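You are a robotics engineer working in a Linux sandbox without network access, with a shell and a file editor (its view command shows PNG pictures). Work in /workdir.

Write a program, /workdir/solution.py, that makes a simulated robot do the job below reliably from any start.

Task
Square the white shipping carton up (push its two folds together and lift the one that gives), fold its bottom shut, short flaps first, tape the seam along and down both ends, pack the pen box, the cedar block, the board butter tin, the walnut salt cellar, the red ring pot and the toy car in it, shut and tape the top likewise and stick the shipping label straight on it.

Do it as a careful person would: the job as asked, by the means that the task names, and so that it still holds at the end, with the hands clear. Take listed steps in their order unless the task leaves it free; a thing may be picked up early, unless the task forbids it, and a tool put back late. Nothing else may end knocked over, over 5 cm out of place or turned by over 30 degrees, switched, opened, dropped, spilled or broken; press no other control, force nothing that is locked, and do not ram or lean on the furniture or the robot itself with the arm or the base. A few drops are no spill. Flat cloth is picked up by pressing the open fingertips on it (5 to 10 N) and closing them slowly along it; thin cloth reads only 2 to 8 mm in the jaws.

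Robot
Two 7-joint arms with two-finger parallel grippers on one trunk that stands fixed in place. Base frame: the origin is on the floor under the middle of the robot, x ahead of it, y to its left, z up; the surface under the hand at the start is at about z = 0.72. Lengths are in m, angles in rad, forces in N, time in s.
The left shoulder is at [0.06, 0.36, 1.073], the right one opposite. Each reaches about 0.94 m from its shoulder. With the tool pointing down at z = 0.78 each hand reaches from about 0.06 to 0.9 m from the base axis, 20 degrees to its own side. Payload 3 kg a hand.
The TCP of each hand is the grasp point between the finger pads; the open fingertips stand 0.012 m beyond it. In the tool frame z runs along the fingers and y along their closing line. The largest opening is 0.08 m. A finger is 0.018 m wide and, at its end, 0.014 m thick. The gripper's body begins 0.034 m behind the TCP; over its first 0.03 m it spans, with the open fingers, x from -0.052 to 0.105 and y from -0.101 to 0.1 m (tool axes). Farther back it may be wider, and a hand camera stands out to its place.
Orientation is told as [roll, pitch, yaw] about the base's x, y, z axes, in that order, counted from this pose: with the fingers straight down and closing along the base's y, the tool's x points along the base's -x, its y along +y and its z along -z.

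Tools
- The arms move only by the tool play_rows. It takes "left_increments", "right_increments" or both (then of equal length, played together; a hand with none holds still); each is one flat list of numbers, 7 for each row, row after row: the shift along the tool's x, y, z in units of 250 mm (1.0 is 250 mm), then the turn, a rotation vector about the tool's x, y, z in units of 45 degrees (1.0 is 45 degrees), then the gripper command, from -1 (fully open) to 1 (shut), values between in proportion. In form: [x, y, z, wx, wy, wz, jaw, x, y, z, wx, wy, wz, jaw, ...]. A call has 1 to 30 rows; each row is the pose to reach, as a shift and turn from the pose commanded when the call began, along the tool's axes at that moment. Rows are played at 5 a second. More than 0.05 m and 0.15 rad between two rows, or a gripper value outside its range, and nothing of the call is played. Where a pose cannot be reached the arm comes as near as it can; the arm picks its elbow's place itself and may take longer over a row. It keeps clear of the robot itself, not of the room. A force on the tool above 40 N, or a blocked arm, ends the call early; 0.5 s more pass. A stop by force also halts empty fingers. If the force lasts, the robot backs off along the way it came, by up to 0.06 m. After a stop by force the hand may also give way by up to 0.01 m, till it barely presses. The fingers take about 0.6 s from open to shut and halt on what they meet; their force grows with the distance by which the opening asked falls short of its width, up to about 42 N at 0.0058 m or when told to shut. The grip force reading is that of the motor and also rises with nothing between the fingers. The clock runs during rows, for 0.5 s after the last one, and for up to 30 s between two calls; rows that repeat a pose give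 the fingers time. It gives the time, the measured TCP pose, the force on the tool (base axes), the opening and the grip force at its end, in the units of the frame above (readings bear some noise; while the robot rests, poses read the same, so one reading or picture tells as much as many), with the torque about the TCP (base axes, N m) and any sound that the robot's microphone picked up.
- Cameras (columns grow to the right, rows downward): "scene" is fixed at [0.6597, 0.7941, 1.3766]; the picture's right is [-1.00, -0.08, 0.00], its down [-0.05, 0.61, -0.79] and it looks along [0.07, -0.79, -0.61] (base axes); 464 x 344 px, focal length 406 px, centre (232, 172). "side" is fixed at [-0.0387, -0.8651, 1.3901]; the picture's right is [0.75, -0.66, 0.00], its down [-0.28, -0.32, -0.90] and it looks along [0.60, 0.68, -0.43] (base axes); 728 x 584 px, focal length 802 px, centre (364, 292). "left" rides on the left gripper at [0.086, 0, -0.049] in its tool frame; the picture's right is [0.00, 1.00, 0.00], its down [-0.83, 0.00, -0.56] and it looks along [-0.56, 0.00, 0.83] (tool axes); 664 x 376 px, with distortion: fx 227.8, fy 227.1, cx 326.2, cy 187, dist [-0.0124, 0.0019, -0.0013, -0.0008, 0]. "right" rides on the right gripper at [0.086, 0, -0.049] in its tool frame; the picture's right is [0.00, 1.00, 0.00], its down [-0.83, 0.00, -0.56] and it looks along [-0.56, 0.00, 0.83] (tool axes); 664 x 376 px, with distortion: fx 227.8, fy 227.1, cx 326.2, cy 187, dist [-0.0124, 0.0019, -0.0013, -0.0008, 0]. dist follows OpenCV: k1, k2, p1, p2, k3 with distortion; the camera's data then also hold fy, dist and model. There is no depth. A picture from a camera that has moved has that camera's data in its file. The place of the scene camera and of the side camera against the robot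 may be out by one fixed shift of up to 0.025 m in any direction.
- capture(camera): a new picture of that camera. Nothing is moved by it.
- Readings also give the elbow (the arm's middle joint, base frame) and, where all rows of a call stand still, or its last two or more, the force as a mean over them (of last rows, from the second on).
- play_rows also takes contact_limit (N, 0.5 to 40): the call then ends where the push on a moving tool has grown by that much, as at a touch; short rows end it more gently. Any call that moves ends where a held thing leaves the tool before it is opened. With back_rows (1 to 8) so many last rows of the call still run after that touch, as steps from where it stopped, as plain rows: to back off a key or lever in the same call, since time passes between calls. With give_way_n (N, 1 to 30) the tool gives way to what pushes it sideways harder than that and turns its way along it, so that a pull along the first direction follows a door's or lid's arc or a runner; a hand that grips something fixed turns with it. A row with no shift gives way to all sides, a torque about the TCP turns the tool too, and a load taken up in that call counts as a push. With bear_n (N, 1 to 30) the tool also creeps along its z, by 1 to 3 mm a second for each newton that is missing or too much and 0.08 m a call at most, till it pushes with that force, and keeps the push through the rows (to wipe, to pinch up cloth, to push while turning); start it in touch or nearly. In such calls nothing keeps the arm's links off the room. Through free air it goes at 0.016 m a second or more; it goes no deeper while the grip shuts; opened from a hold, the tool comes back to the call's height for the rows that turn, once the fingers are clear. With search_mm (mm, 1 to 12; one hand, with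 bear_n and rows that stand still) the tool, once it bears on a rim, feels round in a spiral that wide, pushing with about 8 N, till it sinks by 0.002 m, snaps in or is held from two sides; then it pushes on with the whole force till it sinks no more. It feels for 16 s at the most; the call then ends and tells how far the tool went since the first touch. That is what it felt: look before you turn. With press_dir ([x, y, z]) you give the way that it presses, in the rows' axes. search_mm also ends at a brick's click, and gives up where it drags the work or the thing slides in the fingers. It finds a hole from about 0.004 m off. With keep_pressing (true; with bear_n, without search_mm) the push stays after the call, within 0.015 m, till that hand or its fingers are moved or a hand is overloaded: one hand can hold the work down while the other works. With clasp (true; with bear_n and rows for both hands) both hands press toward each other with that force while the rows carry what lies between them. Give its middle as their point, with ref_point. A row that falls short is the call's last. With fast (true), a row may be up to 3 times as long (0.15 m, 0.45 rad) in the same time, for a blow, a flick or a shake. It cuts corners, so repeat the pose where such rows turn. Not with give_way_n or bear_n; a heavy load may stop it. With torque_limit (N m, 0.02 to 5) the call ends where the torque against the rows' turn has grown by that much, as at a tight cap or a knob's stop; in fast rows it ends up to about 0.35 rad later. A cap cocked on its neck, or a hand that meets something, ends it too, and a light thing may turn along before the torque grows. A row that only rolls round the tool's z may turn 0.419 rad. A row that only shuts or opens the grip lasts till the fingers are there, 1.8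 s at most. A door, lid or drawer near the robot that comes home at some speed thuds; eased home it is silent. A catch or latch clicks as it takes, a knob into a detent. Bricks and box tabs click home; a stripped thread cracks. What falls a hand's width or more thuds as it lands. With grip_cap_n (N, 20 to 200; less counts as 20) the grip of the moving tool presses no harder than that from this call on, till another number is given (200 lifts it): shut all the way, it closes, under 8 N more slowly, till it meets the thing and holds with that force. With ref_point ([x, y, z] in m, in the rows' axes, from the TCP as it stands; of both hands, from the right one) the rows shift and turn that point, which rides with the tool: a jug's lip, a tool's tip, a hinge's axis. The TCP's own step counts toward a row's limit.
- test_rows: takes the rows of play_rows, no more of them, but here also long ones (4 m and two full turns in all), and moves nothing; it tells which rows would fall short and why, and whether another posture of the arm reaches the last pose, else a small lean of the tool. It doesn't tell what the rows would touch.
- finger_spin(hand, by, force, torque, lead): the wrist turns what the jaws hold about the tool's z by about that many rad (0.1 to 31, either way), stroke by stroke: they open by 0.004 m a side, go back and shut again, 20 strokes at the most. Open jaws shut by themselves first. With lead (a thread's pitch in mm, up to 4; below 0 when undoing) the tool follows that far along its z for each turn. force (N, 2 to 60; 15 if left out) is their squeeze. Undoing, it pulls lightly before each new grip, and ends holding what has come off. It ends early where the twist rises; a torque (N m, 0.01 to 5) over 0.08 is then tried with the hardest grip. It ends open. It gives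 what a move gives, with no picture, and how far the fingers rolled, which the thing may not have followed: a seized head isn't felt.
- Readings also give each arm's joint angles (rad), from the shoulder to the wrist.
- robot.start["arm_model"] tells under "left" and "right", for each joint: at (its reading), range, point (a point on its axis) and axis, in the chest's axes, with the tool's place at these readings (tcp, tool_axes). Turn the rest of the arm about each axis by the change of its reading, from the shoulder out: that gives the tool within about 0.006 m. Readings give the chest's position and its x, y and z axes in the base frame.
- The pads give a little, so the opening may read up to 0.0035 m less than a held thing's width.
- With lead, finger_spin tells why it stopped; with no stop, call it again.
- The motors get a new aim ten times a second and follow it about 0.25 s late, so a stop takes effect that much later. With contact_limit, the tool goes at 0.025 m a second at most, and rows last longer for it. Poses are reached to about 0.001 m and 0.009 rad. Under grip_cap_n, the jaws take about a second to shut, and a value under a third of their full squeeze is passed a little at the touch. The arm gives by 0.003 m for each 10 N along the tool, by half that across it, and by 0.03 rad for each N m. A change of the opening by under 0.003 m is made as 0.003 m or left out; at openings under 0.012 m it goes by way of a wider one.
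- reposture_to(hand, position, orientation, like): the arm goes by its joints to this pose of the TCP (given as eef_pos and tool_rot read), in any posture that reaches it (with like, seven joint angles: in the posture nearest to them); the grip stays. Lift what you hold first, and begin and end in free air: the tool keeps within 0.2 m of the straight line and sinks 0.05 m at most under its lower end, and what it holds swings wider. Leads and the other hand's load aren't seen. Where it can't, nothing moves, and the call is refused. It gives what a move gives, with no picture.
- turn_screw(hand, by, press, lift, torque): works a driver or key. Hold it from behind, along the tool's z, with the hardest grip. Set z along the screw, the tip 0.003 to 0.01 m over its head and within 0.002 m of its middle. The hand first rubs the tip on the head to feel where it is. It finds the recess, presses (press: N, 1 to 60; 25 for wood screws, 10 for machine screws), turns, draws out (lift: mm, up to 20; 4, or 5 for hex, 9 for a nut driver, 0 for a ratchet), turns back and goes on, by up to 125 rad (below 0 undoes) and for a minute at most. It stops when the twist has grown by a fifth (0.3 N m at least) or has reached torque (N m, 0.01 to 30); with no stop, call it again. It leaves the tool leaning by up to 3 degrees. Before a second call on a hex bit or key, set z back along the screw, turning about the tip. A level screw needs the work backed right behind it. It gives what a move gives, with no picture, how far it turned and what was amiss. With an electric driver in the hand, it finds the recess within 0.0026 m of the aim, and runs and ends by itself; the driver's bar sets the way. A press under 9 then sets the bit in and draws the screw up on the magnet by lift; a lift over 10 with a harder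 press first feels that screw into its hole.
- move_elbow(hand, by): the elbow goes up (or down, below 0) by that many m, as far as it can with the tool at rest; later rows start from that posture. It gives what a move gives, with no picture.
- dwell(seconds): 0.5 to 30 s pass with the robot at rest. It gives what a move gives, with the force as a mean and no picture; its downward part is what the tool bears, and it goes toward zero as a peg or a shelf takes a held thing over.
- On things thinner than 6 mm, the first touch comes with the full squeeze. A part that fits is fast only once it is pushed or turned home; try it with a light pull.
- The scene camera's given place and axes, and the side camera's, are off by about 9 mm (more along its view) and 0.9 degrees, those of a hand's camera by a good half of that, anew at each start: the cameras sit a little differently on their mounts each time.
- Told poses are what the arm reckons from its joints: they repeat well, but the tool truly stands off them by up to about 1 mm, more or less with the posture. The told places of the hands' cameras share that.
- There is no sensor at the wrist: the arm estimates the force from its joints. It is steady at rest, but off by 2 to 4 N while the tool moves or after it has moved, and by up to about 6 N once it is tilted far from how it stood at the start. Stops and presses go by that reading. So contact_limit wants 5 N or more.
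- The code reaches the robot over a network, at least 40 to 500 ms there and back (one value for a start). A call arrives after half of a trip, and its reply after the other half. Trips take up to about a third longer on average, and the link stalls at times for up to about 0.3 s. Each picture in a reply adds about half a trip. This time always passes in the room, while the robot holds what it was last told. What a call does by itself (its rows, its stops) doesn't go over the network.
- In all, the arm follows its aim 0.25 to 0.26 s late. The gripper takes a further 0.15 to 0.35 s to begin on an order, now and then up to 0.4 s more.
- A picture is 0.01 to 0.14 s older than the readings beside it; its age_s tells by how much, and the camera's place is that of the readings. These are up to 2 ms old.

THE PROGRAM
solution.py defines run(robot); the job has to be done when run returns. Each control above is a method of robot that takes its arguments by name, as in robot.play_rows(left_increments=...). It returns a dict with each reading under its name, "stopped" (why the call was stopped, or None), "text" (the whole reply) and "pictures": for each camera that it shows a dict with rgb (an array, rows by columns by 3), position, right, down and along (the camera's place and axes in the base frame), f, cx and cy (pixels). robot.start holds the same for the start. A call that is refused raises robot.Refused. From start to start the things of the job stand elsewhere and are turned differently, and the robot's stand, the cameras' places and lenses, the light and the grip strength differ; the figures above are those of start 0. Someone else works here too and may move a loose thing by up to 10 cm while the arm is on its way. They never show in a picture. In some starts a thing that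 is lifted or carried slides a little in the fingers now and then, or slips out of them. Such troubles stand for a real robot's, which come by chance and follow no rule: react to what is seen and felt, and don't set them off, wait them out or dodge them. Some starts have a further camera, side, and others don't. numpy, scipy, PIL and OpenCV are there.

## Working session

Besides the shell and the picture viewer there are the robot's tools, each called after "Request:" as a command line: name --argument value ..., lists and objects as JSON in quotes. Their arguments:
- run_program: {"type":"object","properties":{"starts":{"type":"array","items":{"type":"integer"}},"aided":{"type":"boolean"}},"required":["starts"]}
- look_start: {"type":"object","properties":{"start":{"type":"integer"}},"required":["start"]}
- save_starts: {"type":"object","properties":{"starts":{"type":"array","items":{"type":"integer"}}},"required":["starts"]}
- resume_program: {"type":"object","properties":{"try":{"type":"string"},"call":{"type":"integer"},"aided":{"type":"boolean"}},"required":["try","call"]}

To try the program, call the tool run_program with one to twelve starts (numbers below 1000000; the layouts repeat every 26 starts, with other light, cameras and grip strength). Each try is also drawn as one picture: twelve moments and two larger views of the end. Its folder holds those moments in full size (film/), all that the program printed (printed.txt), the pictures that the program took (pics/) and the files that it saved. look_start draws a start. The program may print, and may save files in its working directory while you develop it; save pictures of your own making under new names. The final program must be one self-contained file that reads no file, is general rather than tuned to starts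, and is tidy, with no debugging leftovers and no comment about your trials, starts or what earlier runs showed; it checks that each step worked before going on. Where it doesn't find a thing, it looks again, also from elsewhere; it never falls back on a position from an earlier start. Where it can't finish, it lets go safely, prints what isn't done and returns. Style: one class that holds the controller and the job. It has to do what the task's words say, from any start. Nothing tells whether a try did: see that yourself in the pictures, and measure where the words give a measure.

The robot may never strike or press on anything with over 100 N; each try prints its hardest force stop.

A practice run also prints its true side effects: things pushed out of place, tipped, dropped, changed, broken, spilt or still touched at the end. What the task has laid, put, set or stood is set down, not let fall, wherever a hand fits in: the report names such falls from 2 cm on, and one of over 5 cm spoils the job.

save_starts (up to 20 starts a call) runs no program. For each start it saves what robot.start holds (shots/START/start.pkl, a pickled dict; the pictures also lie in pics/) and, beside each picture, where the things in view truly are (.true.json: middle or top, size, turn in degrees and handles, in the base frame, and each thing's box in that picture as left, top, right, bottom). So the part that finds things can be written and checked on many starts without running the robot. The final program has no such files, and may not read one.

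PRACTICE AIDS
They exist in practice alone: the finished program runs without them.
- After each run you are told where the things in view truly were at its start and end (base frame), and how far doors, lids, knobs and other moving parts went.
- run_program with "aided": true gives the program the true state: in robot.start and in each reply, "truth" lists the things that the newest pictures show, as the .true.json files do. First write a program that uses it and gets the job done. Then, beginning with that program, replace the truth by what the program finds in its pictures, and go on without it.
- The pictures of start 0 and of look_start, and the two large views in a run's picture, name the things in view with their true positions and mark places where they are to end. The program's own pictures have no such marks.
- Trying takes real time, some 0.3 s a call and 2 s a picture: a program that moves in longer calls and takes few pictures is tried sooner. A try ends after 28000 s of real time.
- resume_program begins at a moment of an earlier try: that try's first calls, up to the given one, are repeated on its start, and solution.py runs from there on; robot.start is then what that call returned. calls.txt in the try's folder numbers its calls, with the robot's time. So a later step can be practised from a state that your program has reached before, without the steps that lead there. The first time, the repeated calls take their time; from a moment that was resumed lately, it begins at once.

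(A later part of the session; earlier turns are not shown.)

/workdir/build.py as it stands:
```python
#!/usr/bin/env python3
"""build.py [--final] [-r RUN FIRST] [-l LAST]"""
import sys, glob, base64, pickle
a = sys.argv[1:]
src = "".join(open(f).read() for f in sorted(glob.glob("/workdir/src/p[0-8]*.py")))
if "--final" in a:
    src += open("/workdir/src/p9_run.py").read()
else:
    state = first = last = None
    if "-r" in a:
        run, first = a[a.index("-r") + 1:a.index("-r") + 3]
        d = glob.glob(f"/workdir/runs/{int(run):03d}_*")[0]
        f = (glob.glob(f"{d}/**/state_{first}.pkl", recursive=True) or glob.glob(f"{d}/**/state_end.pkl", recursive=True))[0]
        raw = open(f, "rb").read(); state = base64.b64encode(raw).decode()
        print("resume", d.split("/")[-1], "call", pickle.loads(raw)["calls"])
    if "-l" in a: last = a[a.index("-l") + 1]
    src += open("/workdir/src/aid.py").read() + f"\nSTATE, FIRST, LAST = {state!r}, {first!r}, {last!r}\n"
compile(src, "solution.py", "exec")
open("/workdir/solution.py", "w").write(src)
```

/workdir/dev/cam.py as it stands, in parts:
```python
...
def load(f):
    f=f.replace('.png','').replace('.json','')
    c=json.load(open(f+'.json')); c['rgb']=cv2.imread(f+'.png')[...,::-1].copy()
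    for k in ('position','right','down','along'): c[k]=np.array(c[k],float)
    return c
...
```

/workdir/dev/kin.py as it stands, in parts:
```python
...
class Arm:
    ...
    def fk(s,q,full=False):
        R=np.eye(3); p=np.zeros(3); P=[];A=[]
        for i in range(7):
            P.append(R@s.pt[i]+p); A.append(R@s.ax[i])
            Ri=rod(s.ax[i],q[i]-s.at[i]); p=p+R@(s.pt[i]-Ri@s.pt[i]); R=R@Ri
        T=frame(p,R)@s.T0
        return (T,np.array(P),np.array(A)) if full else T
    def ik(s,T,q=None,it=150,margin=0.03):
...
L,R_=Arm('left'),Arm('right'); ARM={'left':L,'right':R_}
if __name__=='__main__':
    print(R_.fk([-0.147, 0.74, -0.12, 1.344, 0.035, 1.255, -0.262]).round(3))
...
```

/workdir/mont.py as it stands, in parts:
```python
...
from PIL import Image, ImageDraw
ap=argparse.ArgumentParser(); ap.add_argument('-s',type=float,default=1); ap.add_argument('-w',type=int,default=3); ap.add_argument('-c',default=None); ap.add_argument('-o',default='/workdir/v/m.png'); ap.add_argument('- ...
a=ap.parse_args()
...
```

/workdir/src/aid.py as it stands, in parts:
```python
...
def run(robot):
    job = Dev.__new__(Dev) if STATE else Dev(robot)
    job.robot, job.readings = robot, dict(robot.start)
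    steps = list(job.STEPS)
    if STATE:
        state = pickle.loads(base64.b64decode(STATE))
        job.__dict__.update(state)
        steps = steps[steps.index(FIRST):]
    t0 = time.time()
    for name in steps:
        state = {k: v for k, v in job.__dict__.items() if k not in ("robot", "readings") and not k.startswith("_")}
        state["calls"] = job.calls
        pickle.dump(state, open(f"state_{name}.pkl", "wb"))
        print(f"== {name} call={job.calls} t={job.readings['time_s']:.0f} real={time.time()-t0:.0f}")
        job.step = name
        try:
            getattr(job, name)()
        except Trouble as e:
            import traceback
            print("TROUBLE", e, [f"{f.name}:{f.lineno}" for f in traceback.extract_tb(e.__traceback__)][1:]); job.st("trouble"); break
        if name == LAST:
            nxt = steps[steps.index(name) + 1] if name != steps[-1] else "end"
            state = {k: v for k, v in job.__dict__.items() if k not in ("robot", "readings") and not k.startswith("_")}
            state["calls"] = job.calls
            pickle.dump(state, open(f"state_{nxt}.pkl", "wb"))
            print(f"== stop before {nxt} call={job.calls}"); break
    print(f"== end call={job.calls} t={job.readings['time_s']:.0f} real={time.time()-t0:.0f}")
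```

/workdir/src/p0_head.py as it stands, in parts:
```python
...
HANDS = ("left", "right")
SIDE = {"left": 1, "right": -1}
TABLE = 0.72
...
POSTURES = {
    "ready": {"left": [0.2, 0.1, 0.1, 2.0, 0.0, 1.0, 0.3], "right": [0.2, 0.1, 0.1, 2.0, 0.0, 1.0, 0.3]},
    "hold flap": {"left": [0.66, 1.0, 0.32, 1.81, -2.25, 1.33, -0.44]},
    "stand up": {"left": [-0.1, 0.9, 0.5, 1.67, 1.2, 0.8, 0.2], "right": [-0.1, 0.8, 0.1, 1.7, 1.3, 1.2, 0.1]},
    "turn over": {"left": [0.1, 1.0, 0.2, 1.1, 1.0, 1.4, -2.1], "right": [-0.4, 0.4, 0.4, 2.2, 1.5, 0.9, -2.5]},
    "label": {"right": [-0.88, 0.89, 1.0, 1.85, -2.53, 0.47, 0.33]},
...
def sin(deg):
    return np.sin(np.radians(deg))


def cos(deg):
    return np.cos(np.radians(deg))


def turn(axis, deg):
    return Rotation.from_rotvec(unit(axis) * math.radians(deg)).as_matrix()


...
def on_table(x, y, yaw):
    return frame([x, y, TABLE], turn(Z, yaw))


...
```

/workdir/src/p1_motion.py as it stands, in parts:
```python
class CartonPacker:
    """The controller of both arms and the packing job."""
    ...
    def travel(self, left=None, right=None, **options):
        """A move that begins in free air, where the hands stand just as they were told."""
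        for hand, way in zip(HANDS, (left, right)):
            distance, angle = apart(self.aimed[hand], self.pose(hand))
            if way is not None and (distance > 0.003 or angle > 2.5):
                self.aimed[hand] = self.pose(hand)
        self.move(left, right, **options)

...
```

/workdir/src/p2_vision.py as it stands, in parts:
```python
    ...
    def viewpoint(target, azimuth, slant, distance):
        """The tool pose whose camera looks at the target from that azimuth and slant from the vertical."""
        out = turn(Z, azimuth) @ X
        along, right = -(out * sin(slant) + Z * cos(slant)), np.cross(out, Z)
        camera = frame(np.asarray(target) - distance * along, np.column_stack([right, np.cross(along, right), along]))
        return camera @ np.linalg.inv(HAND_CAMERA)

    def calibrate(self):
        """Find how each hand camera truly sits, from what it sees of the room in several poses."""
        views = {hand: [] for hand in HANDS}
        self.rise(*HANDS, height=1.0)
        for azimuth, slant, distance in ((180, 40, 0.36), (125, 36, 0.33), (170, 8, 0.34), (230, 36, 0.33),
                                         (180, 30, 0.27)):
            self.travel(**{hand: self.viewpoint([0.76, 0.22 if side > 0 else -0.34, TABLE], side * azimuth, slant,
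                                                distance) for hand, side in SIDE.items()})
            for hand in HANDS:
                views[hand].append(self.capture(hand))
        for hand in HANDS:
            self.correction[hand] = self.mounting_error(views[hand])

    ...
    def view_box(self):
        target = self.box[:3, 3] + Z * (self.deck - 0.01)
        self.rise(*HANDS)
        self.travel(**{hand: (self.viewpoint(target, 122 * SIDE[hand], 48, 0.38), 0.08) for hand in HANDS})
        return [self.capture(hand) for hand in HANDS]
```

Request:
run_program --starts '[2,5,9]' --aided true

```text
start 2: the program ran to its end; ended at 9 s after 10 calls; force stops 0; side effects: none; picture: runs/040_start2/film.png
truly, at the start (base frame, m): white shipping carton middle [0.719, -0.033, 0.722], turned -90.0 degrees; pen box middle [0.887, 0.225, 0.747], turned -89.0 degrees; white shipping carton inside top [0.674, -0.033, 0.808], turned -90.0 degrees; cedar block middle [0.72, 0.181, 0.746], turned -93.0 degrees; board butter tin middle [0.805, 0.273, 0.748], turned -90.0 degrees; walnut salt cellar middle [0.805, 0.179, 0.753], turned -90.0 degrees; red ring pot middle [0.72, 0.275, 0.752], turned -90.0 degrees; toy car middle [0.645, 0.225, 0.752], turned -86.0 degrees; shipping label middle [0.941, -0.307, 0.795], turned -88.0 degrees; white shipping carton back bottom flap middle [0.625, -0.203, 0.732], turned to 0.0 degrees (shut 90.0, open 0.0); white shipping carton right bottom flap middle [0.629, -0.238, 0.725], turned to -0.0 degrees (shut 90.0, open 0.0); white shipping carton front bottom flap middle [0.625, -0.033, 0.722], turned to 0.0 degrees (shut 90.0, open 0.0); white shipping carton back wall middle [0.719, -0.202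, 0.732], turned to 178.0 degrees (shut 90.0, open 0.0); white shipping carton left bottom flap middle [0.629, 0.002, 0.729], turned to 0.0 degrees (shut 90.0, open 0.0); white shipping carton right wall middle [0.719, -0.238, 0.725], turned to 2.0 degrees (shut 90.0, open 0.0); white shipping carton left wall middle [0.719, 0.003, 0.729], turned to 2.0 degrees (shut 90.0, open 0.0)
truly, at the end (base frame, m): white shipping carton middle [0.719, -0.033, 0.722], turned -90.0 degrees; pen box middle [0.887, 0.225, 0.747], turned -89.0 degrees; white shipping carton inside top [0.674, -0.033, 0.808], turned -90.0 degrees; cedar block middle [0.72, 0.181, 0.746], turned -93.0 degrees; board butter tin middle [0.805, 0.273, 0.748], turned -90.0 degrees; walnut salt cellar middle [0.805, 0.179, 0.753], turned -90.0 degrees; red ring pot middle [0.72, 0.275, 0.752], turned -90.0 degrees; toy car middle [0.645, 0.225, 0.752], turned -86.0 degrees; shipping label middle [0.941, -0.307, 0.795], turned -88.0 degrees; order board middle [0.765, 0.225, 0.727], turned -90.0 degrees; red tape gun middle [0.827, -0.472, 0.749], turned 10.0 degrees; white shipping carton right wall middle [0.719, -0.238, 0.725], turned to 2.0 degrees (shut 90.0, open 0.0); white shipping carton right top flap middle [0.809, -0.238, 0.725], turned to -0.0 degrees (shut 90.0, open 0.0); white shipping carton back wall middle [0.719, -0.202, 0.732], turned to 178.0 degrees (shut 90.0, open 0.0); white shipping carton back top flap middle [0.813, -0.202, 0.732], turned to 0.0 degrees (shut 90.0, open 0.0); label feeder middle [0.967, -0.306, 0.757], turned -88.0 degrees
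truly, parts that move: white shipping carton back bottom flap turns from 90 (shut) to 0 (open) degrees: 0 at the start, 0 to 0 on the way, 0 at the end; white shipping carton right bottom flap turns from 90 (shut) to 0 (open) degrees: -0 at the start, -0 to -0 on the way, -0 at the end; white shipping carton front bottom flap turns from 90 (shut) to 0 (open) degrees: 0 at the start, 0 to 0 on the way, 0 at the end; white shipping carton back wall turns from 90 (shut) to 0 (open) degrees: 178 at the start, 178 to 178 on the way, 178 at the end; white shipping carton left bottom flap turns from 90 (shut) to 0 (open) degrees: 0 at the start, 0 to 0 on the way, 0 at the end; white shipping carton right wall turns from 90 (shut) to 0 (open) degrees: 2 at the start, 2 to 2 on the way, 2 at the end; white shipping carton left wall turns from 90 (shut) to 0 (open) degrees: 2 at the start, 2 to 2 on the way, 2 at the end; white shipping carton right top flap turns from 90 (shut) to 0 (open) degrees: -0 at the start, -0 to -0 on the way, -0 at the end
== calibrate call=0 t=0 real=0
   STOP 8 the left hand fell short by 0.016 m and 7 degrees {'left': [0.155, 1.073, 0.096, 0.6, -0.091, 1.861, -0.08], 'right': [0.072, 1.161, -0.103, 0.436, 0.019, 1.969, -0.202]}
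   TEST left hand would fall short: row 1 (row 1: the arm is stretched; short by 0.016 m and 0.122 rad; no clear posture reaches the last pose from here; it does with the tool turned by [0.262, -0.419, -0.157] rad about the base axes)
right hand would fall short: row 1 (row 1: the arm is stretched; short by 0.007 m and 0.035 rad; no clear posture reaches the last pose from here; it does with the tool turned by [0.384, -0.314, -0.157] rad about the base axes)
TROUBLE the left hand fell short by 0.016 m and 7 degrees ['calibrate:652', 'calibrate:255', 'travel:197', 'move:189']
[9 9s] trouble | l [0.758,0.23,0.97] e0.0 F[0,0,0] g0.0800 | r [0.764,-0.344,0.972] e0.0 F[-1,0,-1] g0.0800
      T: C [0.719, -0.033, 0.722] y-90.0 t0; baW=178; riW=2
== end call=10 t=9 real=9

start 5: the program ran to its end; ended at 9 s after 10 calls; force stops 0; side effects: none; picture: runs/040_start5/film.png
truly, at the start (base frame, m): white shipping carton middle [0.683, -0.055, 0.722], turned -77.0 degrees; pen box middle [0.929, 0.218, 0.747], turned -93.0 degrees; white shipping carton inside top [0.639, -0.066, 0.808], turned -77.0 degrees; cedar block middle [0.759, 0.184, 0.746], turned -97.0 degrees; board butter tin middle [0.85, 0.271, 0.748], turned -94.0 degrees; walnut salt cellar middle [0.844, 0.177, 0.753], turned -94.0 degrees; red ring pot middle [0.765, 0.278, 0.752], turned -94.0 degrees; toy car middle [0.687, 0.233, 0.752], turned -90.0 degrees; shipping label middle [0.933, -0.254, 0.795], turned -111.0 degrees; white shipping carton back bottom flap middle [0.63, -0.242, 0.732], turned to 0.0 degrees (shut 90.0, open 0.0); white shipping carton front bottom flap middle [0.591, -0.077, 0.722], turned to 0.0 degrees (shut 90.0, open 0.0); white shipping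 carton back wall middle [0.721, -0.221, 0.732], turned to 178.0 degrees (shut 90.0, open 0.0); white shipping carton left bottom flap middle [0.587, -0.042, 0.729], turned to 0.0 degrees (shut 90.0, open 0.0); order board middle [0.807, 0.225, 0.727], turned -94.0 degrees; white shipping carton left wall middle [0.675, -0.021, 0.729], turned to 2.0 degrees (shut 90.0, open 0.0); white shipping carton back top flap middle [0.812, -0.2, 0.732], turned to 0.0 degrees (shut 90.0, open 0.0)
truly, at the end (base frame, m): white shipping carton middle [0.683, -0.055, 0.722], turned -77.0 degrees; pen box middle [0.929, 0.218, 0.747], turned -93.0 degrees; white shipping carton inside top [0.639, -0.066, 0.808], turned -77.0 degrees; cedar block middle [0.759, 0.184, 0.746], turned -97.0 degrees; board butter tin middle [0.85, 0.271, 0.748], turned -94.0 degrees; walnut salt cellar middle [0.844, 0.177, 0.753], turned -94.0 degrees; red ring pot middle [0.765, 0.278, 0.752], turned -94.0 degrees; toy car middle [0.687, 0.233, 0.752], turned -90.0 degrees; shipping label middle [0.933, -0.254, 0.795], turned -111.0 degrees; order board middle [0.807, 0.225, 0.727], turned -94.0 degrees; red tape gun middle [0.774, -0.461, 0.749], turned 5.0 degrees; white shipping carton back wall middle [0.721, -0.221, 0.732], turned to 178.0 degrees (shut 90.0, open 0.0); white shipping carton right bottom flap middle [0.641, -0.275, 0.725], turned to -0.0 degrees (shut 90.0, open 0.0); white shipping carton back top flap middle [0.812, -0.2, 0.732], turned to 0.0 degrees (shut 90.0, open 0.0); white shipping carton back bottom flap middle [0.63, -0.242, 0.732], turned to 0.0 degrees (shut 90.0, open 0.0); label feeder middle [0.957, -0.263, 0.757], turned -111.0 degrees
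truly, parts that move: white shipping carton back bottom flap turns from 90 (shut) to 0 (open) degrees: 0 at the start, 0 to 0 on the way, 0 at the end; white shipping carton front bottom flap turns from 90 (shut) to 0 (open) degrees: 0 at the start, 0 to 0 on the way, 0 at the end; white shipping carton back wall turns from 90 (shut) to 0 (open) degrees: 178 at the start, 178 to 178 on the way, 178 at the end; white shipping carton left bottom flap turns from 90 (shut) to 0 (open) degrees: 0 at the start, 0 to 0 on the way, 0 at the end; white shipping carton left wall turns from 90 (shut) to 0 (open) degrees: 2 at the start, 2 to 2 on the way, 2 at the end; white shipping carton back top flap turns from 90 (shut) to 0 (open) degrees: 0 at the start, 0 to 0 on the way, 0 at the end; white shipping carton left top flap turns from 90 (shut) to 0 (open) degrees: 0 at the start, 0 to 0 on the way, 0 at the end; white shipping carton right bottom flap turns from 90 (shut) to 0 (open) degrees: -0 at the start, -0 to -0 on the way, -0 at the end
== calibrate call=0 t=0 real=0
   STOP 8 the left hand fell short by 0.016 m and 7 degrees {'left': [0.175, 1.079, 0.04, 0.59, -0.049, 1.864, -0.084], 'right': [0.065, 1.148, -0.066, 0.454, -0.012, 1.958, -0.201]}
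   TEST left hand would fall short: row 1 (row 1: the arm is stretched; short by 0.016 m and 0.122 rad; no clear posture reaches the last pose from here; it does with the tool turned by [0.262, -0.419, -0.157] rad about the base axes)
right hand would fall short: row 1 (row 1: the arm is stretched; short by 0.006 m and 0.052 rad; no clear posture reaches the last pose from here; it does with the tool turned by [0.384, -0.314, -0.157] rad about the base axes)
TROUBLE the left hand fell short by 0.016 m and 7 degrees ['calibrate:652', 'calibrate:255', 'travel:197', 'move:189']
[9 8s] trouble | l [0.759,0.23,0.97] e0.0 F[-1,0,1] g0.0800 | r [0.764,-0.343,0.974] e0.0 F[0,0,1] g0.0800
      T: C [0.683, -0.055, 0.722] y-77.0 t0; baW=178; riW=2
== end call=10 t=8 real=9

start 9: the program ran to its end; ended at 7 s after 10 calls; force stops 0; side effects: none; picture: runs/040_start9/film.png
truly, at the start (base frame, m): white shipping carton middle [0.74, -0.035, 0.722], turned -90.0 degrees; pen box middle [0.887, 0.225, 0.747], turned -89.0 degrees; white shipping carton inside top [0.695, -0.035, 0.808], turned -90.0 degrees; cedar block middle [0.72, 0.181, 0.746], turned -93.0 degrees; board butter tin middle [0.805, 0.273, 0.748], turned -90.0 degrees; walnut salt cellar middle [0.805, 0.179, 0.753], turned -90.0 degrees; red ring pot middle [0.72, 0.275, 0.752], turned -90.0 degrees; toy car middle [0.645, 0.225, 0.752], turned -86.0 degrees; shipping label middle [0.924, -0.32, 0.795], turned -90.0 degrees; white shipping carton back bottom flap middle [0.646, -0.205, 0.732], turned to 0.0 degrees (shut 90.0, open 0.0); white shipping carton right bottom flap middle [0.65, -0.24, 0.725], turned to -0.0 degrees (shut 90.0, open 0.0); white shipping carton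 back wall middle [0.74, -0.205, 0.732], turned to 178.0 degrees (shut 90.0, open 0.0); white shipping carton right wall middle [0.74, -0.24, 0.725], turned to 2.0 degrees (shut 90.0, open 0.0); white shipping carton front bottom flap middle [0.646, -0.035, 0.722], turned to 0.0 degrees (shut 90.0, open 0.0); order board middle [0.765, 0.225, 0.727], turned -90.0 degrees; white shipping carton left bottom flap middle [0.65, 0.0, 0.729], turned to 0.0 degrees (shut 90.0, open 0.0)
truly, at the end (base frame, m): white shipping carton middle [0.74, -0.035, 0.722], turned -90.0 degrees; pen box middle [0.887, 0.225, 0.747], turned -89.0 degrees; white shipping carton inside top [0.695, -0.035, 0.808], turned -90.0 degrees; cedar block middle [0.72, 0.181, 0.746], turned -93.0 degrees; board butter tin middle [0.805, 0.273, 0.748], turned -90.0 degrees; walnut salt cellar middle [0.805, 0.179, 0.753], turned -90.0 degrees; red ring pot middle [0.72, 0.275, 0.752], turned -90.0 degrees; toy car middle [0.645, 0.225, 0.752], turned -86.0 degrees; shipping label middle [0.924, -0.32, 0.795], turned -90.0 degrees; order board middle [0.765, 0.225, 0.727], turned -90.0 degrees; red tape gun middle [0.77, -0.45, 0.749], turned 0.0 degrees; white shipping carton right wall middle [0.74, -0.24, 0.725], turned to 2.0 degrees (shut 90.0, open 0.0); white shipping carton right top flap middle [0.83, -0.24, 0.725], turned to -0.0 degrees (shut 90.0, open 0.0); white shipping carton back wall middle [0.74, -0.205, 0.732], turned to 178.0 degrees (shut 90.0, open 0.0); white shipping carton back top flap middle [0.834, -0.205, 0.732], turned to 0.0 degrees (shut 90.0, open 0.0); label feeder middle [0.95, -0.32, 0.757], turned -90.0 degrees
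truly, parts that move: white shipping carton back bottom flap turns from 90 (shut) to 0 (open) degrees: 0 at the start, 0 to 0 on the way, 0 at the end; white shipping carton right bottom flap turns from 90 (shut) to 0 (open) degrees: -0 at the start, -0 to -0 on the way, -0 at the end; white shipping carton back wall turns from 90 (shut) to 0 (open) degrees: 178 at the start, 178 to 178 on the way, 178 at the end; white shipping carton right wall turns from 90 (shut) to 0 (open) degrees: 2 at the start, 2 to 2 on the way, 2 at the end; white shipping carton front bottom flap turns from 90 (shut) to 0 (open) degrees: 0 at the start, 0 to 0 on the way, 0 at the end; white shipping carton left bottom flap turns from 90 (shut) to 0 (open) degrees: 0 at the start, 0 to 0 on the way, 0 at the end; white shipping carton right top flap turns from 90 (shut) to 0 (open) degrees: -0 at the start, -0 to -0 on the way, -0 at the end; white shipping carton back top flap turns from 90 (shut) to 0 (open) degrees: 0 at the start, 0 to 0 on the way, 0 at the end
== calibrate call=0 t=0 real=0
   STOP 8 the left hand fell short by 0.016 m and 6 degrees {'left': [0.176, 1.164, 0.052, 0.429, -0.061, 1.943, -0.079], 'right': [0.066, 1.126, -0.068, 0.499, -0.012, 1.937, -0.199]}
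   TEST left hand would fall short: row 1 (row 1: the arm is stretched; short by 0.016 m and 0.105 rad; no clear posture reaches the last pose from here; it does with the tool turned by [0.262, -0.419, -0.157] rad about the base axes)
right hand would fall short: row 1 (row 1: the arm is stretched; short by 0.006 m and 0.052 rad; no clear posture reaches the last pose from here; it does with the tool turned by [0.384, -0.314, -0.157] rad about the base axes)
TROUBLE the left hand fell short by 0.016 m and 6 degrees ['calibrate:652', 'calibrate:255', 'travel:197', 'move:189']
[9 7s] trouble | l [0.758,0.23,0.971] e0.0 F[-2,-1,0] g0.0800 | r [0.764,-0.343,0.973] e0.0 F[0,1,-1] g0.0800
      T: C [0.74, -0.035, 0.722] y-90.0 t0; baW=178; riW=2
== end call=10 t=7 real=8
```

```bash
cd /workdir; cat > dev/fake.py <<'E'
"""kinematic dry run of solution steps: python3 dev/fake.py [steps..]"""
import sys, glob, numpy as np, math
sys.path.insert(0, '/workdir/dev')
import kin
src = "".join(open(f).read() for f in sorted(glob.glob("/workdir/src/p[0-8]*.py")))
M = {}; exec(compile(src, "job", "exec"), M); globals().update({k: v for k, v in M.items() if not k.startswith("__")})
class Fake(CartonPacker):
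    def __init__(s):
        s.q = {h: kin.ARM[h].at.copy() for h in HANDS}; s.T = {h: kin.ARM[h].fk(s.q[h]) for h in HANDS}
        s.aimed = dict(s.T); s.opening = {h: .08 for h in HANDS}; s.sounds = []; s.correction = {h: np.eye(4) for h in HANDS}; s.bad = 0; s.verbose = False
        s.flaps = {k: 0. for k in ((1, 0), (-1, 0), (0, 1), (0, -1))}
    def pose(s, h): return s.aimed[h]
    def force(s, h): return np.zeros(3)
    def gap(s, h): return max(s.opening[h], .022)
    def where(s):
        import traceback
        return [f"{f.name}:{f.lineno}" for f in traceback.extract_stack() if f.filename == "job" and f.name not in ("attempt", "move", "travel")]
    def play(s, rows, **o):
        for h, path in rows.items():
            A = kin.ARM[h]; worst = 0; mm = 9
            for T, g in path:
                s.q[h], (d, a) = A.ik(T, s.q[h], it=30); w = d + .1 * a
                m = min((s.q[h] - A.lo).min(), (A.hi - s.q[h]).min())
                if w > worst: worst, wq, wp = w, s.q[h].round(2), T[:3, 3].round(3)
                if m < mm: mm, mq = m, s.q[h].round(2)
                s.aimed[h], s.opening[h] = T, g
            if worst > .002:
                s.bad += 1
                if s.verbose is not None: print("SHORT", h, round(worst, 3), wp, wq, s.where())
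            elif s.verbose and (mm < .1 or mq[3] < .6): print("tight", h, mq, s.where())
    def reposture(s, h, T, p):
        s.q[h], (d, a) = kin.ARM[h].ik(T, POSTURES[p][h]); s.aimed[h] = T
        if d + .1 * a > .002: print("REPOSTURE SHORT", h, d, a, s.where())
    def capture(s, h): return None
    def st(s, *a, **k): pass
    gs = st
    def mounting_error(s, v): return np.eye(4)
    def find_flat(s): s.tube = getattr(s, "tube", on_table(.74, -.035, 0)); s.shear = getattr(s, "shear", 2)
    def find_box(s): s.view_box()
    def find_gun(s): s.gun = on_table(.737, -.467, 0)
if __name__ == "__main__":
    f = Fake(); f.verbose = True
    for n in sys.argv[1:] or f.STEPS:
        print("==", n); getattr(f, n)()
E
cd src; python3 - <<'E'
s=open('p2_vision.py').read()
a=s.index('        for azimuth, slant, distance in'); b=s.index('            for hand in HANDS:\n                views')
s=s[:a]+'''        for x, azimuth, slant, distance in ((0.76, 180, 40, 0.36), (0.70, 125, 36, 0.33), (0.64, 170, 10, 0.33),
                                            (0.70, 230, 36, 0.33), (0.82, 180, 55, 0.36)):
            self.travel(**{hand: self.viewpoint([x, 0.22 if side > 0 else -0.34, TABLE], side * azimuth, slant, distance)
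                           for hand, side in SIDE.items()})
'''+s[b:]
open('p2_vision.py','w').write(s)
E
cd ..; time python3 dev/fake.py; ./build.py -l calibrate
```

```text
== calibrate
== push_folds
== break_creases
== stand_up
== fold_short_flaps
== turn_box
tight right [ 0.53  0.13 -0.11  1.96  0.02  1.05  1.98] ['turn_box:438']
== fold_long_flaps
== straddle
== take_gun
== run_tape
SHORT right 0.006 [ 0.408 -0.021  0.994] [ 0.39 -0.17  0.32  2.8   2.83  1.   -1.05] ['run_tape:533', 'run:514']
SHORT right 0.005 [ 0.409 -0.021  0.991] [ 0.43 -0.15  0.27  2.8   2.83  1.01 -1.06] ['run_tape:534', 'run:514']
tight right [ 0.63  0.01  0.02  2.77  2.82  1.11 -1.07] ['run_tape:535', 'run:514']
== return_gun
== turn_over
real	0m3.415s
user	0m3.548s
sys	0m0.048s
```

Request:
run_program --starts '[5,15]' --aided true

```text
start 5: the program ran to its end; ended at 15 s after 16 calls; force stops 0; side effects: none; picture: runs/041_start5/film.png
truly, at the start (base frame, m): white shipping carton middle [0.683, -0.055, 0.722], turned -77.0 degrees; pen box middle [0.929, 0.218, 0.747], turned -93.0 degrees; white shipping carton inside top [0.639, -0.066, 0.808], turned -77.0 degrees; cedar block middle [0.759, 0.184, 0.746], turned -97.0 degrees; board butter tin middle [0.85, 0.271, 0.748], turned -94.0 degrees; walnut salt cellar middle [0.844, 0.177, 0.753], turned -94.0 degrees; red ring pot middle [0.765, 0.278, 0.752], turned -94.0 degrees; toy car middle [0.687, 0.233, 0.752], turned -90.0 degrees; shipping label middle [0.933, -0.254, 0.795], turned -111.0 degrees; white shipping carton back bottom flap middle [0.63, -0.242, 0.732], turned to 0.0 degrees (shut 90.0, open 0.0); white shipping carton front bottom flap middle [0.591, -0.077, 0.722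], turned to 0.0 degrees (shut 90.0, open 0.0); white shipping carton back wall middle [0.721, -0.221, 0.732], turned to 178.0 degrees (shut 90.0, open 0.0); white shipping carton left bottom flap middle [0.587, -0.042, 0.729], turned to 0.0 degrees (shut 90.0, open 0.0); order board middle [0.807, 0.225, 0.727], turned -94.0 degrees; white shipping carton left wall middle [0.675, -0.021, 0.729], turned to 2.0 degrees (shut 90.0, open 0.0); white shipping carton back top flap middle [0.812, -0.2, 0.732], turned to 0.0 degrees (shut 90.0, open 0.0)
truly, at the end (base frame, m): white shipping carton middle [0.683, -0.055, 0.722], turned -77.0 degrees; pen box middle [0.929, 0.218, 0.747], turned -93.0 degrees; white shipping carton inside top [0.639, -0.066, 0.808], turned -77.0 degrees; cedar block middle [0.759, 0.184, 0.746], turned -97.0 degrees; board butter tin middle [0.85, 0.271, 0.748], turned -94.0 degrees; walnut salt cellar middle [0.844, 0.177, 0.753], turned -94.0 degrees; red ring pot middle [0.765, 0.278, 0.752], turned -94.0 degrees; toy car middle [0.687, 0.233, 0.752], turned -90.0 degrees; shipping label middle [0.933, -0.254, 0.795], turned -111.0 degrees; white shipping carton back bottom flap middle [0.63, -0.242, 0.732], turned to 0.0 degrees (shut 90.0, open 0.0); white shipping carton back wall middle [0.721, -0.221, 0.732], turned to 178.0 degrees (shut 90.0, open 0.0); order board middle [0.807, 0.225, 0.727], turned -94.0 degrees; red tape gun middle [0.774, -0.461, 0.749], turned 5.0 degrees; white shipping carton back top flap middle [0.812, -0.2, 0.732], turned to 0.0 degrees (shut 90.0, open 0.0); white shipping carton left wall middle [0.675, -0.021, 0.729], turned to 2.0 degrees (shut 90.0, open 0.0); white shipping carton left top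 flap middle [0.762, -0.001, 0.729], turned to 0.0 degrees (shut 90.0, open 0.0)
truly, parts that move: white shipping carton back bottom flap turns from 90 (shut) to 0 (open) degrees: 0 at the start, 0 to 0 on the way, 0 at the end; white shipping carton front bottom flap turns from 90 (shut) to 0 (open) degrees: 0 at the start, 0 to 0 on the way, 0 at the end; white shipping carton back wall turns from 90 (shut) to 0 (open) degrees: 178 at the start, 178 to 178 on the way, 178 at the end; white shipping carton left bottom flap turns from 90 (shut) to 0 (open) degrees: 0 at the start, 0 to 0 on the way, 0 at the end; white shipping carton left wall turns from 90 (shut) to 0 (open) degrees: 2 at the start, 2 to 2 on the way, 2 at the end; white shipping carton back top flap turns from 90 (shut) to 0 (open) degrees: 0 at the start, 0 to 0 on the way, 0 at the end; white shipping carton left top flap turns from 90 (shut) to 0 (open) degrees: 0 at the start, 0 to 0 on the way, 0 at the end; white shipping carton right bottom flap turns from 90 (shut) to 0 (open) degrees: -0 at the start, -0 to -0 on the way, -0 at the end
== calibrate call=0 t=0 real=0
   cal left [-5.4 -2.2  3.6] [ 0.1   0.6  -0.11]
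   cal right [-3.2  3.4 -1.6] [0.59 0.48 0.07]
== stop before push_folds call=16
== end call=16 t=14 real=17

start 15: the program ran to its end; ended at 14 s after 16 calls; force stops 0; side effects: none; picture: runs/041_start15/film.png
truly, at the start (base frame, m): white shipping carton middle [0.74, -0.035, 0.722], turned -90.0 degrees; pen box middle [0.887, 0.225, 0.747], turned -89.0 degrees; white shipping carton inside top [0.695, -0.035, 0.808], turned -90.0 degrees; cedar block middle [0.72, 0.181, 0.746], turned -93.0 degrees; board butter tin middle [0.805, 0.273, 0.748], turned -90.0 degrees; walnut salt cellar middle [0.805, 0.179, 0.753], turned -90.0 degrees; red ring pot middle [0.72, 0.275, 0.752], turned -90.0 degrees; toy car middle [0.645, 0.225, 0.752], turned -86.0 degrees; shipping label middle [0.924, -0.32, 0.795], turned -90.0 degrees; white shipping carton back bottom flap middle [0.646, -0.205, 0.732], turned to 0.0 degrees (shut 90.0, open 0.0); white shipping carton right bottom flap middle [0.65, -0.24, 0.725], turned to -0.0 degrees (shut 90.0, open 0.0); white shipping carton back wall middle [0.74, -0.205, 0.732], turned to 178.0 degrees (shut 90.0, open 0.0); white shipping carton back top flap middle [0.834, -0.205, 0.732], turned to 0.0 degrees (shut 90.0, open 0.0); red tape gun middle [0.77, -0.45, 0.749], turned 0.0 degrees; order board middle [0.765, 0.225, 0.727], turned -90.0 degrees; white shipping carton front bottom flap middle [0.646, -0.035, 0.722], turned to 0.0 degrees (shut 90.0, open 0.0)
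truly, at the end (base frame, m): white shipping carton middle [0.74, -0.035, 0.722], turned -90.0 degrees; pen box middle [0.887, 0.225, 0.747], turned -89.0 degrees; white shipping carton inside top [0.695, -0.035, 0.808], turned -90.0 degrees; cedar block middle [0.72, 0.181, 0.746], turned -93.0 degrees; board butter tin middle [0.805, 0.273, 0.748], turned -90.0 degrees; walnut salt cellar middle [0.805, 0.179, 0.753], turned -90.0 degrees; red ring pot middle [0.72, 0.275, 0.752], turned -90.0 degrees; toy car middle [0.645, 0.225, 0.752], turned -86.0 degrees; shipping label middle [0.924, -0.32, 0.795], turned -90.0 degrees; white shipping carton right bottom flap middle [0.65, -0.24, 0.725], turned to -0.0 degrees (shut 90.0, open 0.0); white shipping carton back bottom flap middle [0.646, -0.205, 0.732], turned to 0.0 degrees (shut 90.0, open 0.0); order board middle [0.765, 0.225, 0.727], turned -90.0 degrees; white shipping carton back wall middle [0.74, -0.205, 0.732], turned to 178.0 degrees (shut 90.0, open 0.0); red tape gun middle [0.77, -0.45, 0.749], turned 0.0 degrees; white shipping carton left bottom flap middle [0.65, 0.0, 0.729], turned to 0.0 degrees (shut 90.0, open 0.0); white shipping carton left wall middle [0.74, 0.0, 0.729], turned to 2.0 degrees (shut 90.0, open 0.0)
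truly, parts that move: white shipping carton back bottom flap turns from 90 (shut) to 0 (open) degrees: 0 at the start, 0 to 0 on the way, 0 at the end; white shipping carton right bottom flap turns from 90 (shut) to 0 (open) degrees: -0 at the start, -0 to -0 on the way, -0 at the end; white shipping carton back wall turns from 90 (shut) to 0 (open) degrees: 178 at the start, 178 to 178 on the way, 178 at the end; white shipping carton back top flap turns from 90 (shut) to 0 (open) degrees: 0 at the start, 0 to 0 on the way, 0 at the end; white shipping carton front bottom flap turns from 90 (shut) to 0 (open) degrees: 0 at the start, 0 to 0 on the way, 0 at the end; white shipping carton left bottom flap turns from 90 (shut) to 0 (open) degrees: 0 at the start, 0 to 0 on the way, 0 at the end; white shipping carton left wall turns from 90 (shut) to 0 (open) degrees: 2 at the start, 2 to 2 on the way, 2 at the end; white shipping carton right wall turns from 90 (shut) to 0 (open) degrees: 2 at the start, 2 to 2 on the way, 2 at the end
== calibrate call=0 t=0 real=0
   cal left [1.3 4.2 9.2] [-0.04 -0.09 -0.25]
   cal right [ 0.4 -4.8 -3.4] [-0.6   0.28 -0.24]
== stop before push_folds call=16
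== end call=16 t=13 real=16
```

```bash
cd /workdir; ls runs/041_start5 runs/041_start5/* | head -50 | tr '\n' ' '; cat > dev/vis.py <<'E'
import sys, glob, pickle, numpy as np, cv2, math, time
src = "".join(open(f).read() for f in sorted(glob.glob("/workdir/src/p[0-8]*.py")))
M = {}; exec(compile(src, "job", "exec"), M); globals().update({k: v for k, v in M.items() if not k.startswith("__")})
np.set_printoptions(suppress=True, precision=4, linewidth=170)
def rundir(r): return glob.glob(f"/workdir/runs/{r}*")[0] if isinstance(r, str) else glob.glob(f"/workdir/runs/{r:03d}_*")[0]
def loadrun(r):
    d = rundir(r); out = [pickle.load(open(f, "rb")) for f in sorted(glob.glob(d + "/**/view_*.pkl", recursive=True))]
    st = max(glob.glob(d + "/**/state_*.pkl", recursive=True), key=lambda f: pickle.load(open(f, "rb"))["calls"])
    job = CartonPacker.__new__(CartonPacker); job.__dict__.update(pickle.load(open(st, "rb")))
    for o in out:
        o["view"].pose = o["view"].told @ job.correction[o["view"].hand]
        o["T"] = {t["name"].replace("white shipping carton", "C"): t for t in o["truth"] or []}
    return job, out
def pj(v, P):
    Q = (np.asarray(P, float) - v.pose[:3, 3]) @ v.pose[:3, :3]
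    return (Q / Q[..., 2:]) @ v.K.T[:, :2]
def show(ims, w=2, f="/workdir/v/m.png"):
    H = max(i.shape[0] for i in ims); W = max(i.shape[1] for i in ims)
    ims = [np.pad(i if i.ndim == 3 else np.dstack([i] * 3), ((0, H - i.shape[0]), (0, W - i.shape[1]), (0, 0))) for i in ims]
    while len(ims) % w: ims.append(ims[0] * 0)
    cv2.imwrite(f, np.clip(np.vstack([np.hstack(ims[i:i + w]) for i in range(0, len(ims), w)]), 0, 255).astype(np.uint8)[..., ::-1])
def ortho(v, z, x0, x1, y0, y1, res):
    xs, ys = np.meshgrid(np.arange(x1, x0, -res), np.arange(y1, y0, -res), indexing="ij")
    uv = pj(v, np.dstack([xs, ys, xs * 0 + z])).astype(np.float32)
    return cv2.remap(v.rgb, uv[..., 0], uv[..., 1], cv2.INTER_CUBIC), (lambda P: np.stack([(y1 - np.asarray(P)[..., 1]) / res, (x1 - np.asarray(P)[..., 0]) / res], -1))
def poly(im, uv, col=(0, 255, 0), closed=True):
    cv2.polylines(im, [np.round(np.asarray(uv) * 16).astype(np.int32)], closed, col, 1, cv2.LINE_AA, 4)
def outline(t, top=True):
    c = np.array(t["centre"]); a, b, h = t["size"]; R = turn(Z, t["yaw"])
    if abs(a - b) < 1e-4: P = np.array([[cos(k), sin(k), 0] for k in range(0, 360, 10)]) * a / 2
    else: P = np.array([[1, 1, 0], [1, -1, 0], [-1, -1, 0], [-1, 1, 0]]) * [a / 2, b / 2, 0]
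    return c + P @ R.T + Z * h / 2 * (1 if top else -1)
E
cat > /tmp/a.py <<'E'
import sys; sys.path.insert(0,'/workdir/dev')
from vis import *
ims=[]
for r in ("041_start5","041_start15"):
    job,V=loadrun(r); T={}
    for o in V: T.update(o["T"])
    for h in HANDS:
        vs=[o["view"] for o in V if o["view"].hand==h]
        for sub in ([0,1,2,3,4],[0,1,2,3],[1,2,3,4],[0,1,3,4],[0,2,3,4]):
            t=time.time(); C=job.mounting_error([vs[i] for i in sub]); print(r,h,sub,(C[:3,3]*1000).round(1),np.degrees(Rotation.from_matrix(C[:3,:3]).as_rotvec()).round(2),round(time.time()-t,1))
    vs=[o["view"] for o in V if o["view"].hand=="left"]
    for k in (0,1,3):
        im,m=ortho(vs[k],0.76,0.6,0.97,0.12,0.33,0.0008)
        for n in ('pen box','cedar block','board butter tin','walnut salt cellar','red ring pot','toy car'):
            P=outline(T[n]); c=vs[k].pose[:3,3]; P=c+(P-c)*(0.76-c[2])/(P[:,2:]-c[2]); poly(im,m(P))
        ims.append(im)
show(ims,6)
E
python3 /tmp/a.py
```

```text
runs/041_start5/calls.txt runs/041_start5/film.png runs/041_start5/printed.txt runs/041_start5/solution.py runs/041_start5/state_calibrate.pkl runs/041_start5/state_push_folds.pkl runs/041_start5/view_003_left.pkl runs/041_start5/view_004_right.pkl runs/041_start5/view_006_left.pkl runs/041_start5/view_007_right.pkl runs/041_start5/view_009_left.pkl runs/041_start5/view_010_right.pkl runs/041_start5/view_012_left.pkl runs/041_start5/view_013_right.pkl runs/041_start5/view_015_left.pkl runs/041_start5/view_016_right.pkl  runs/041_start5: calls.txt film film.png pics printed.txt solution.py state_calibrate.pkl state_push_folds.pkl view_003_left.pkl view_004_right.pkl view_006_left.pkl view_007_right.pkl view_009_left.pkl view_010_right.pkl view_012_left.pkl view_013_right.pkl view_015_left.pkl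 view_016_right.pkl  runs/041_start5/film: 00_0s.png 01_0s.png 02_5s.png 03_5s.png 04_5s.png 05_5s.png 06_11s.png 07_11s.png 08_11s.png 09_11s.png 10_15s.png 11_15s.png 041_start5 left [0, 1, 2, 3, 4] [-5.4 -2.2  3.6] [ 0.1   0.6  -0.11] 0.4
041_start5 left [0, 1, 2, 3] [-5.  -3.1  1.8] [ 0.07  0.52 -0.  ] 0.3
041_start5 left [1, 2, 3, 4] [-4.8 -2.4  5. ] [-0.01  0.45  0.15] 0.3
041_start5 left [0, 1, 3, 4] [-5.9 -1.3  3.2] [ 0.29  0.81 -0.48] 0.3
041_start5 left [0, 2, 3, 4] [-5.3 -3.7  5. ] [-0.18  0.56 -0.16] 0.3
041_start5 right [0, 1, 2, 3, 4] [-3.2  3.4 -1.6] [0.59 0.48 0.07] 0.4
041_start5 right [0, 1, 2, 3] [-3.9  2.9 -2.1] [0.6  0.52 0.1 ] 0.3
041_start5 right [1, 2, 3, 4] [-3.5  2.6 -1.6] [0.54 0.53 0.02] 0.4
041_start5 right [0, 1, 3, 4] [-2.4  3.8 -1.3] [0.64 0.35 0.17] 0.3
041_start5 right [0, 2, 3, 4] [-3.8  3.  -4.3] [0.73 0.46 0.04] 0.3
041_start15 left [0, 1, 2, 3, 4] [1.3 4.2 9.2] [-0.04 -0.09 -0.25] 0.5
041_start15 left [0, 1, 2, 3] [ 2.   4.5 10. ] [-0.02 -0.25  0.05] 0.3
041_start15 left [1, 2, 3, 4] [1.3 3.4 8.8] [-0.08 -0.09 -0.22] 0.3
041_start15 left [0, 1, 3, 4] [0.2 5.4 8.9] [ 0.11  0.17 -0.76] 0.3
041_start15 left [0, 2, 3, 4] [-0.7  9.2 15.9] [-0.21 -0.08 -0.37] 0.3
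041_start15 right [0, 1, 2, 3, 4] [ 0.4 -4.8 -3.4] [-0.6   0.28 -0.24] 0.7
041_start15 right [0, 1, 2, 3] [ 2.6 -4.6 -3.6] [-0.66 -0.1   0.27] 0.5Traceback (most recent call last):
  File "/tmp/a.py", line 10, in <module>
    t=time.time(); C=job.mounting_error([vs[i] for i in sub]); print(r,h,sub,(C[:3,3]*1000).round(1),np.degrees(Rotation.from_matrix(C[:3,:3]).as_rotvec()).round(2),round(time.time()-t,1))
                     ~~~~~~~~~~~~~~~~~~^^^^^^^^^^^^^^^^^^^^^^
  File "job", line 295, in mounting_error
Trouble: a hand camera sees too little to be calibrated
```

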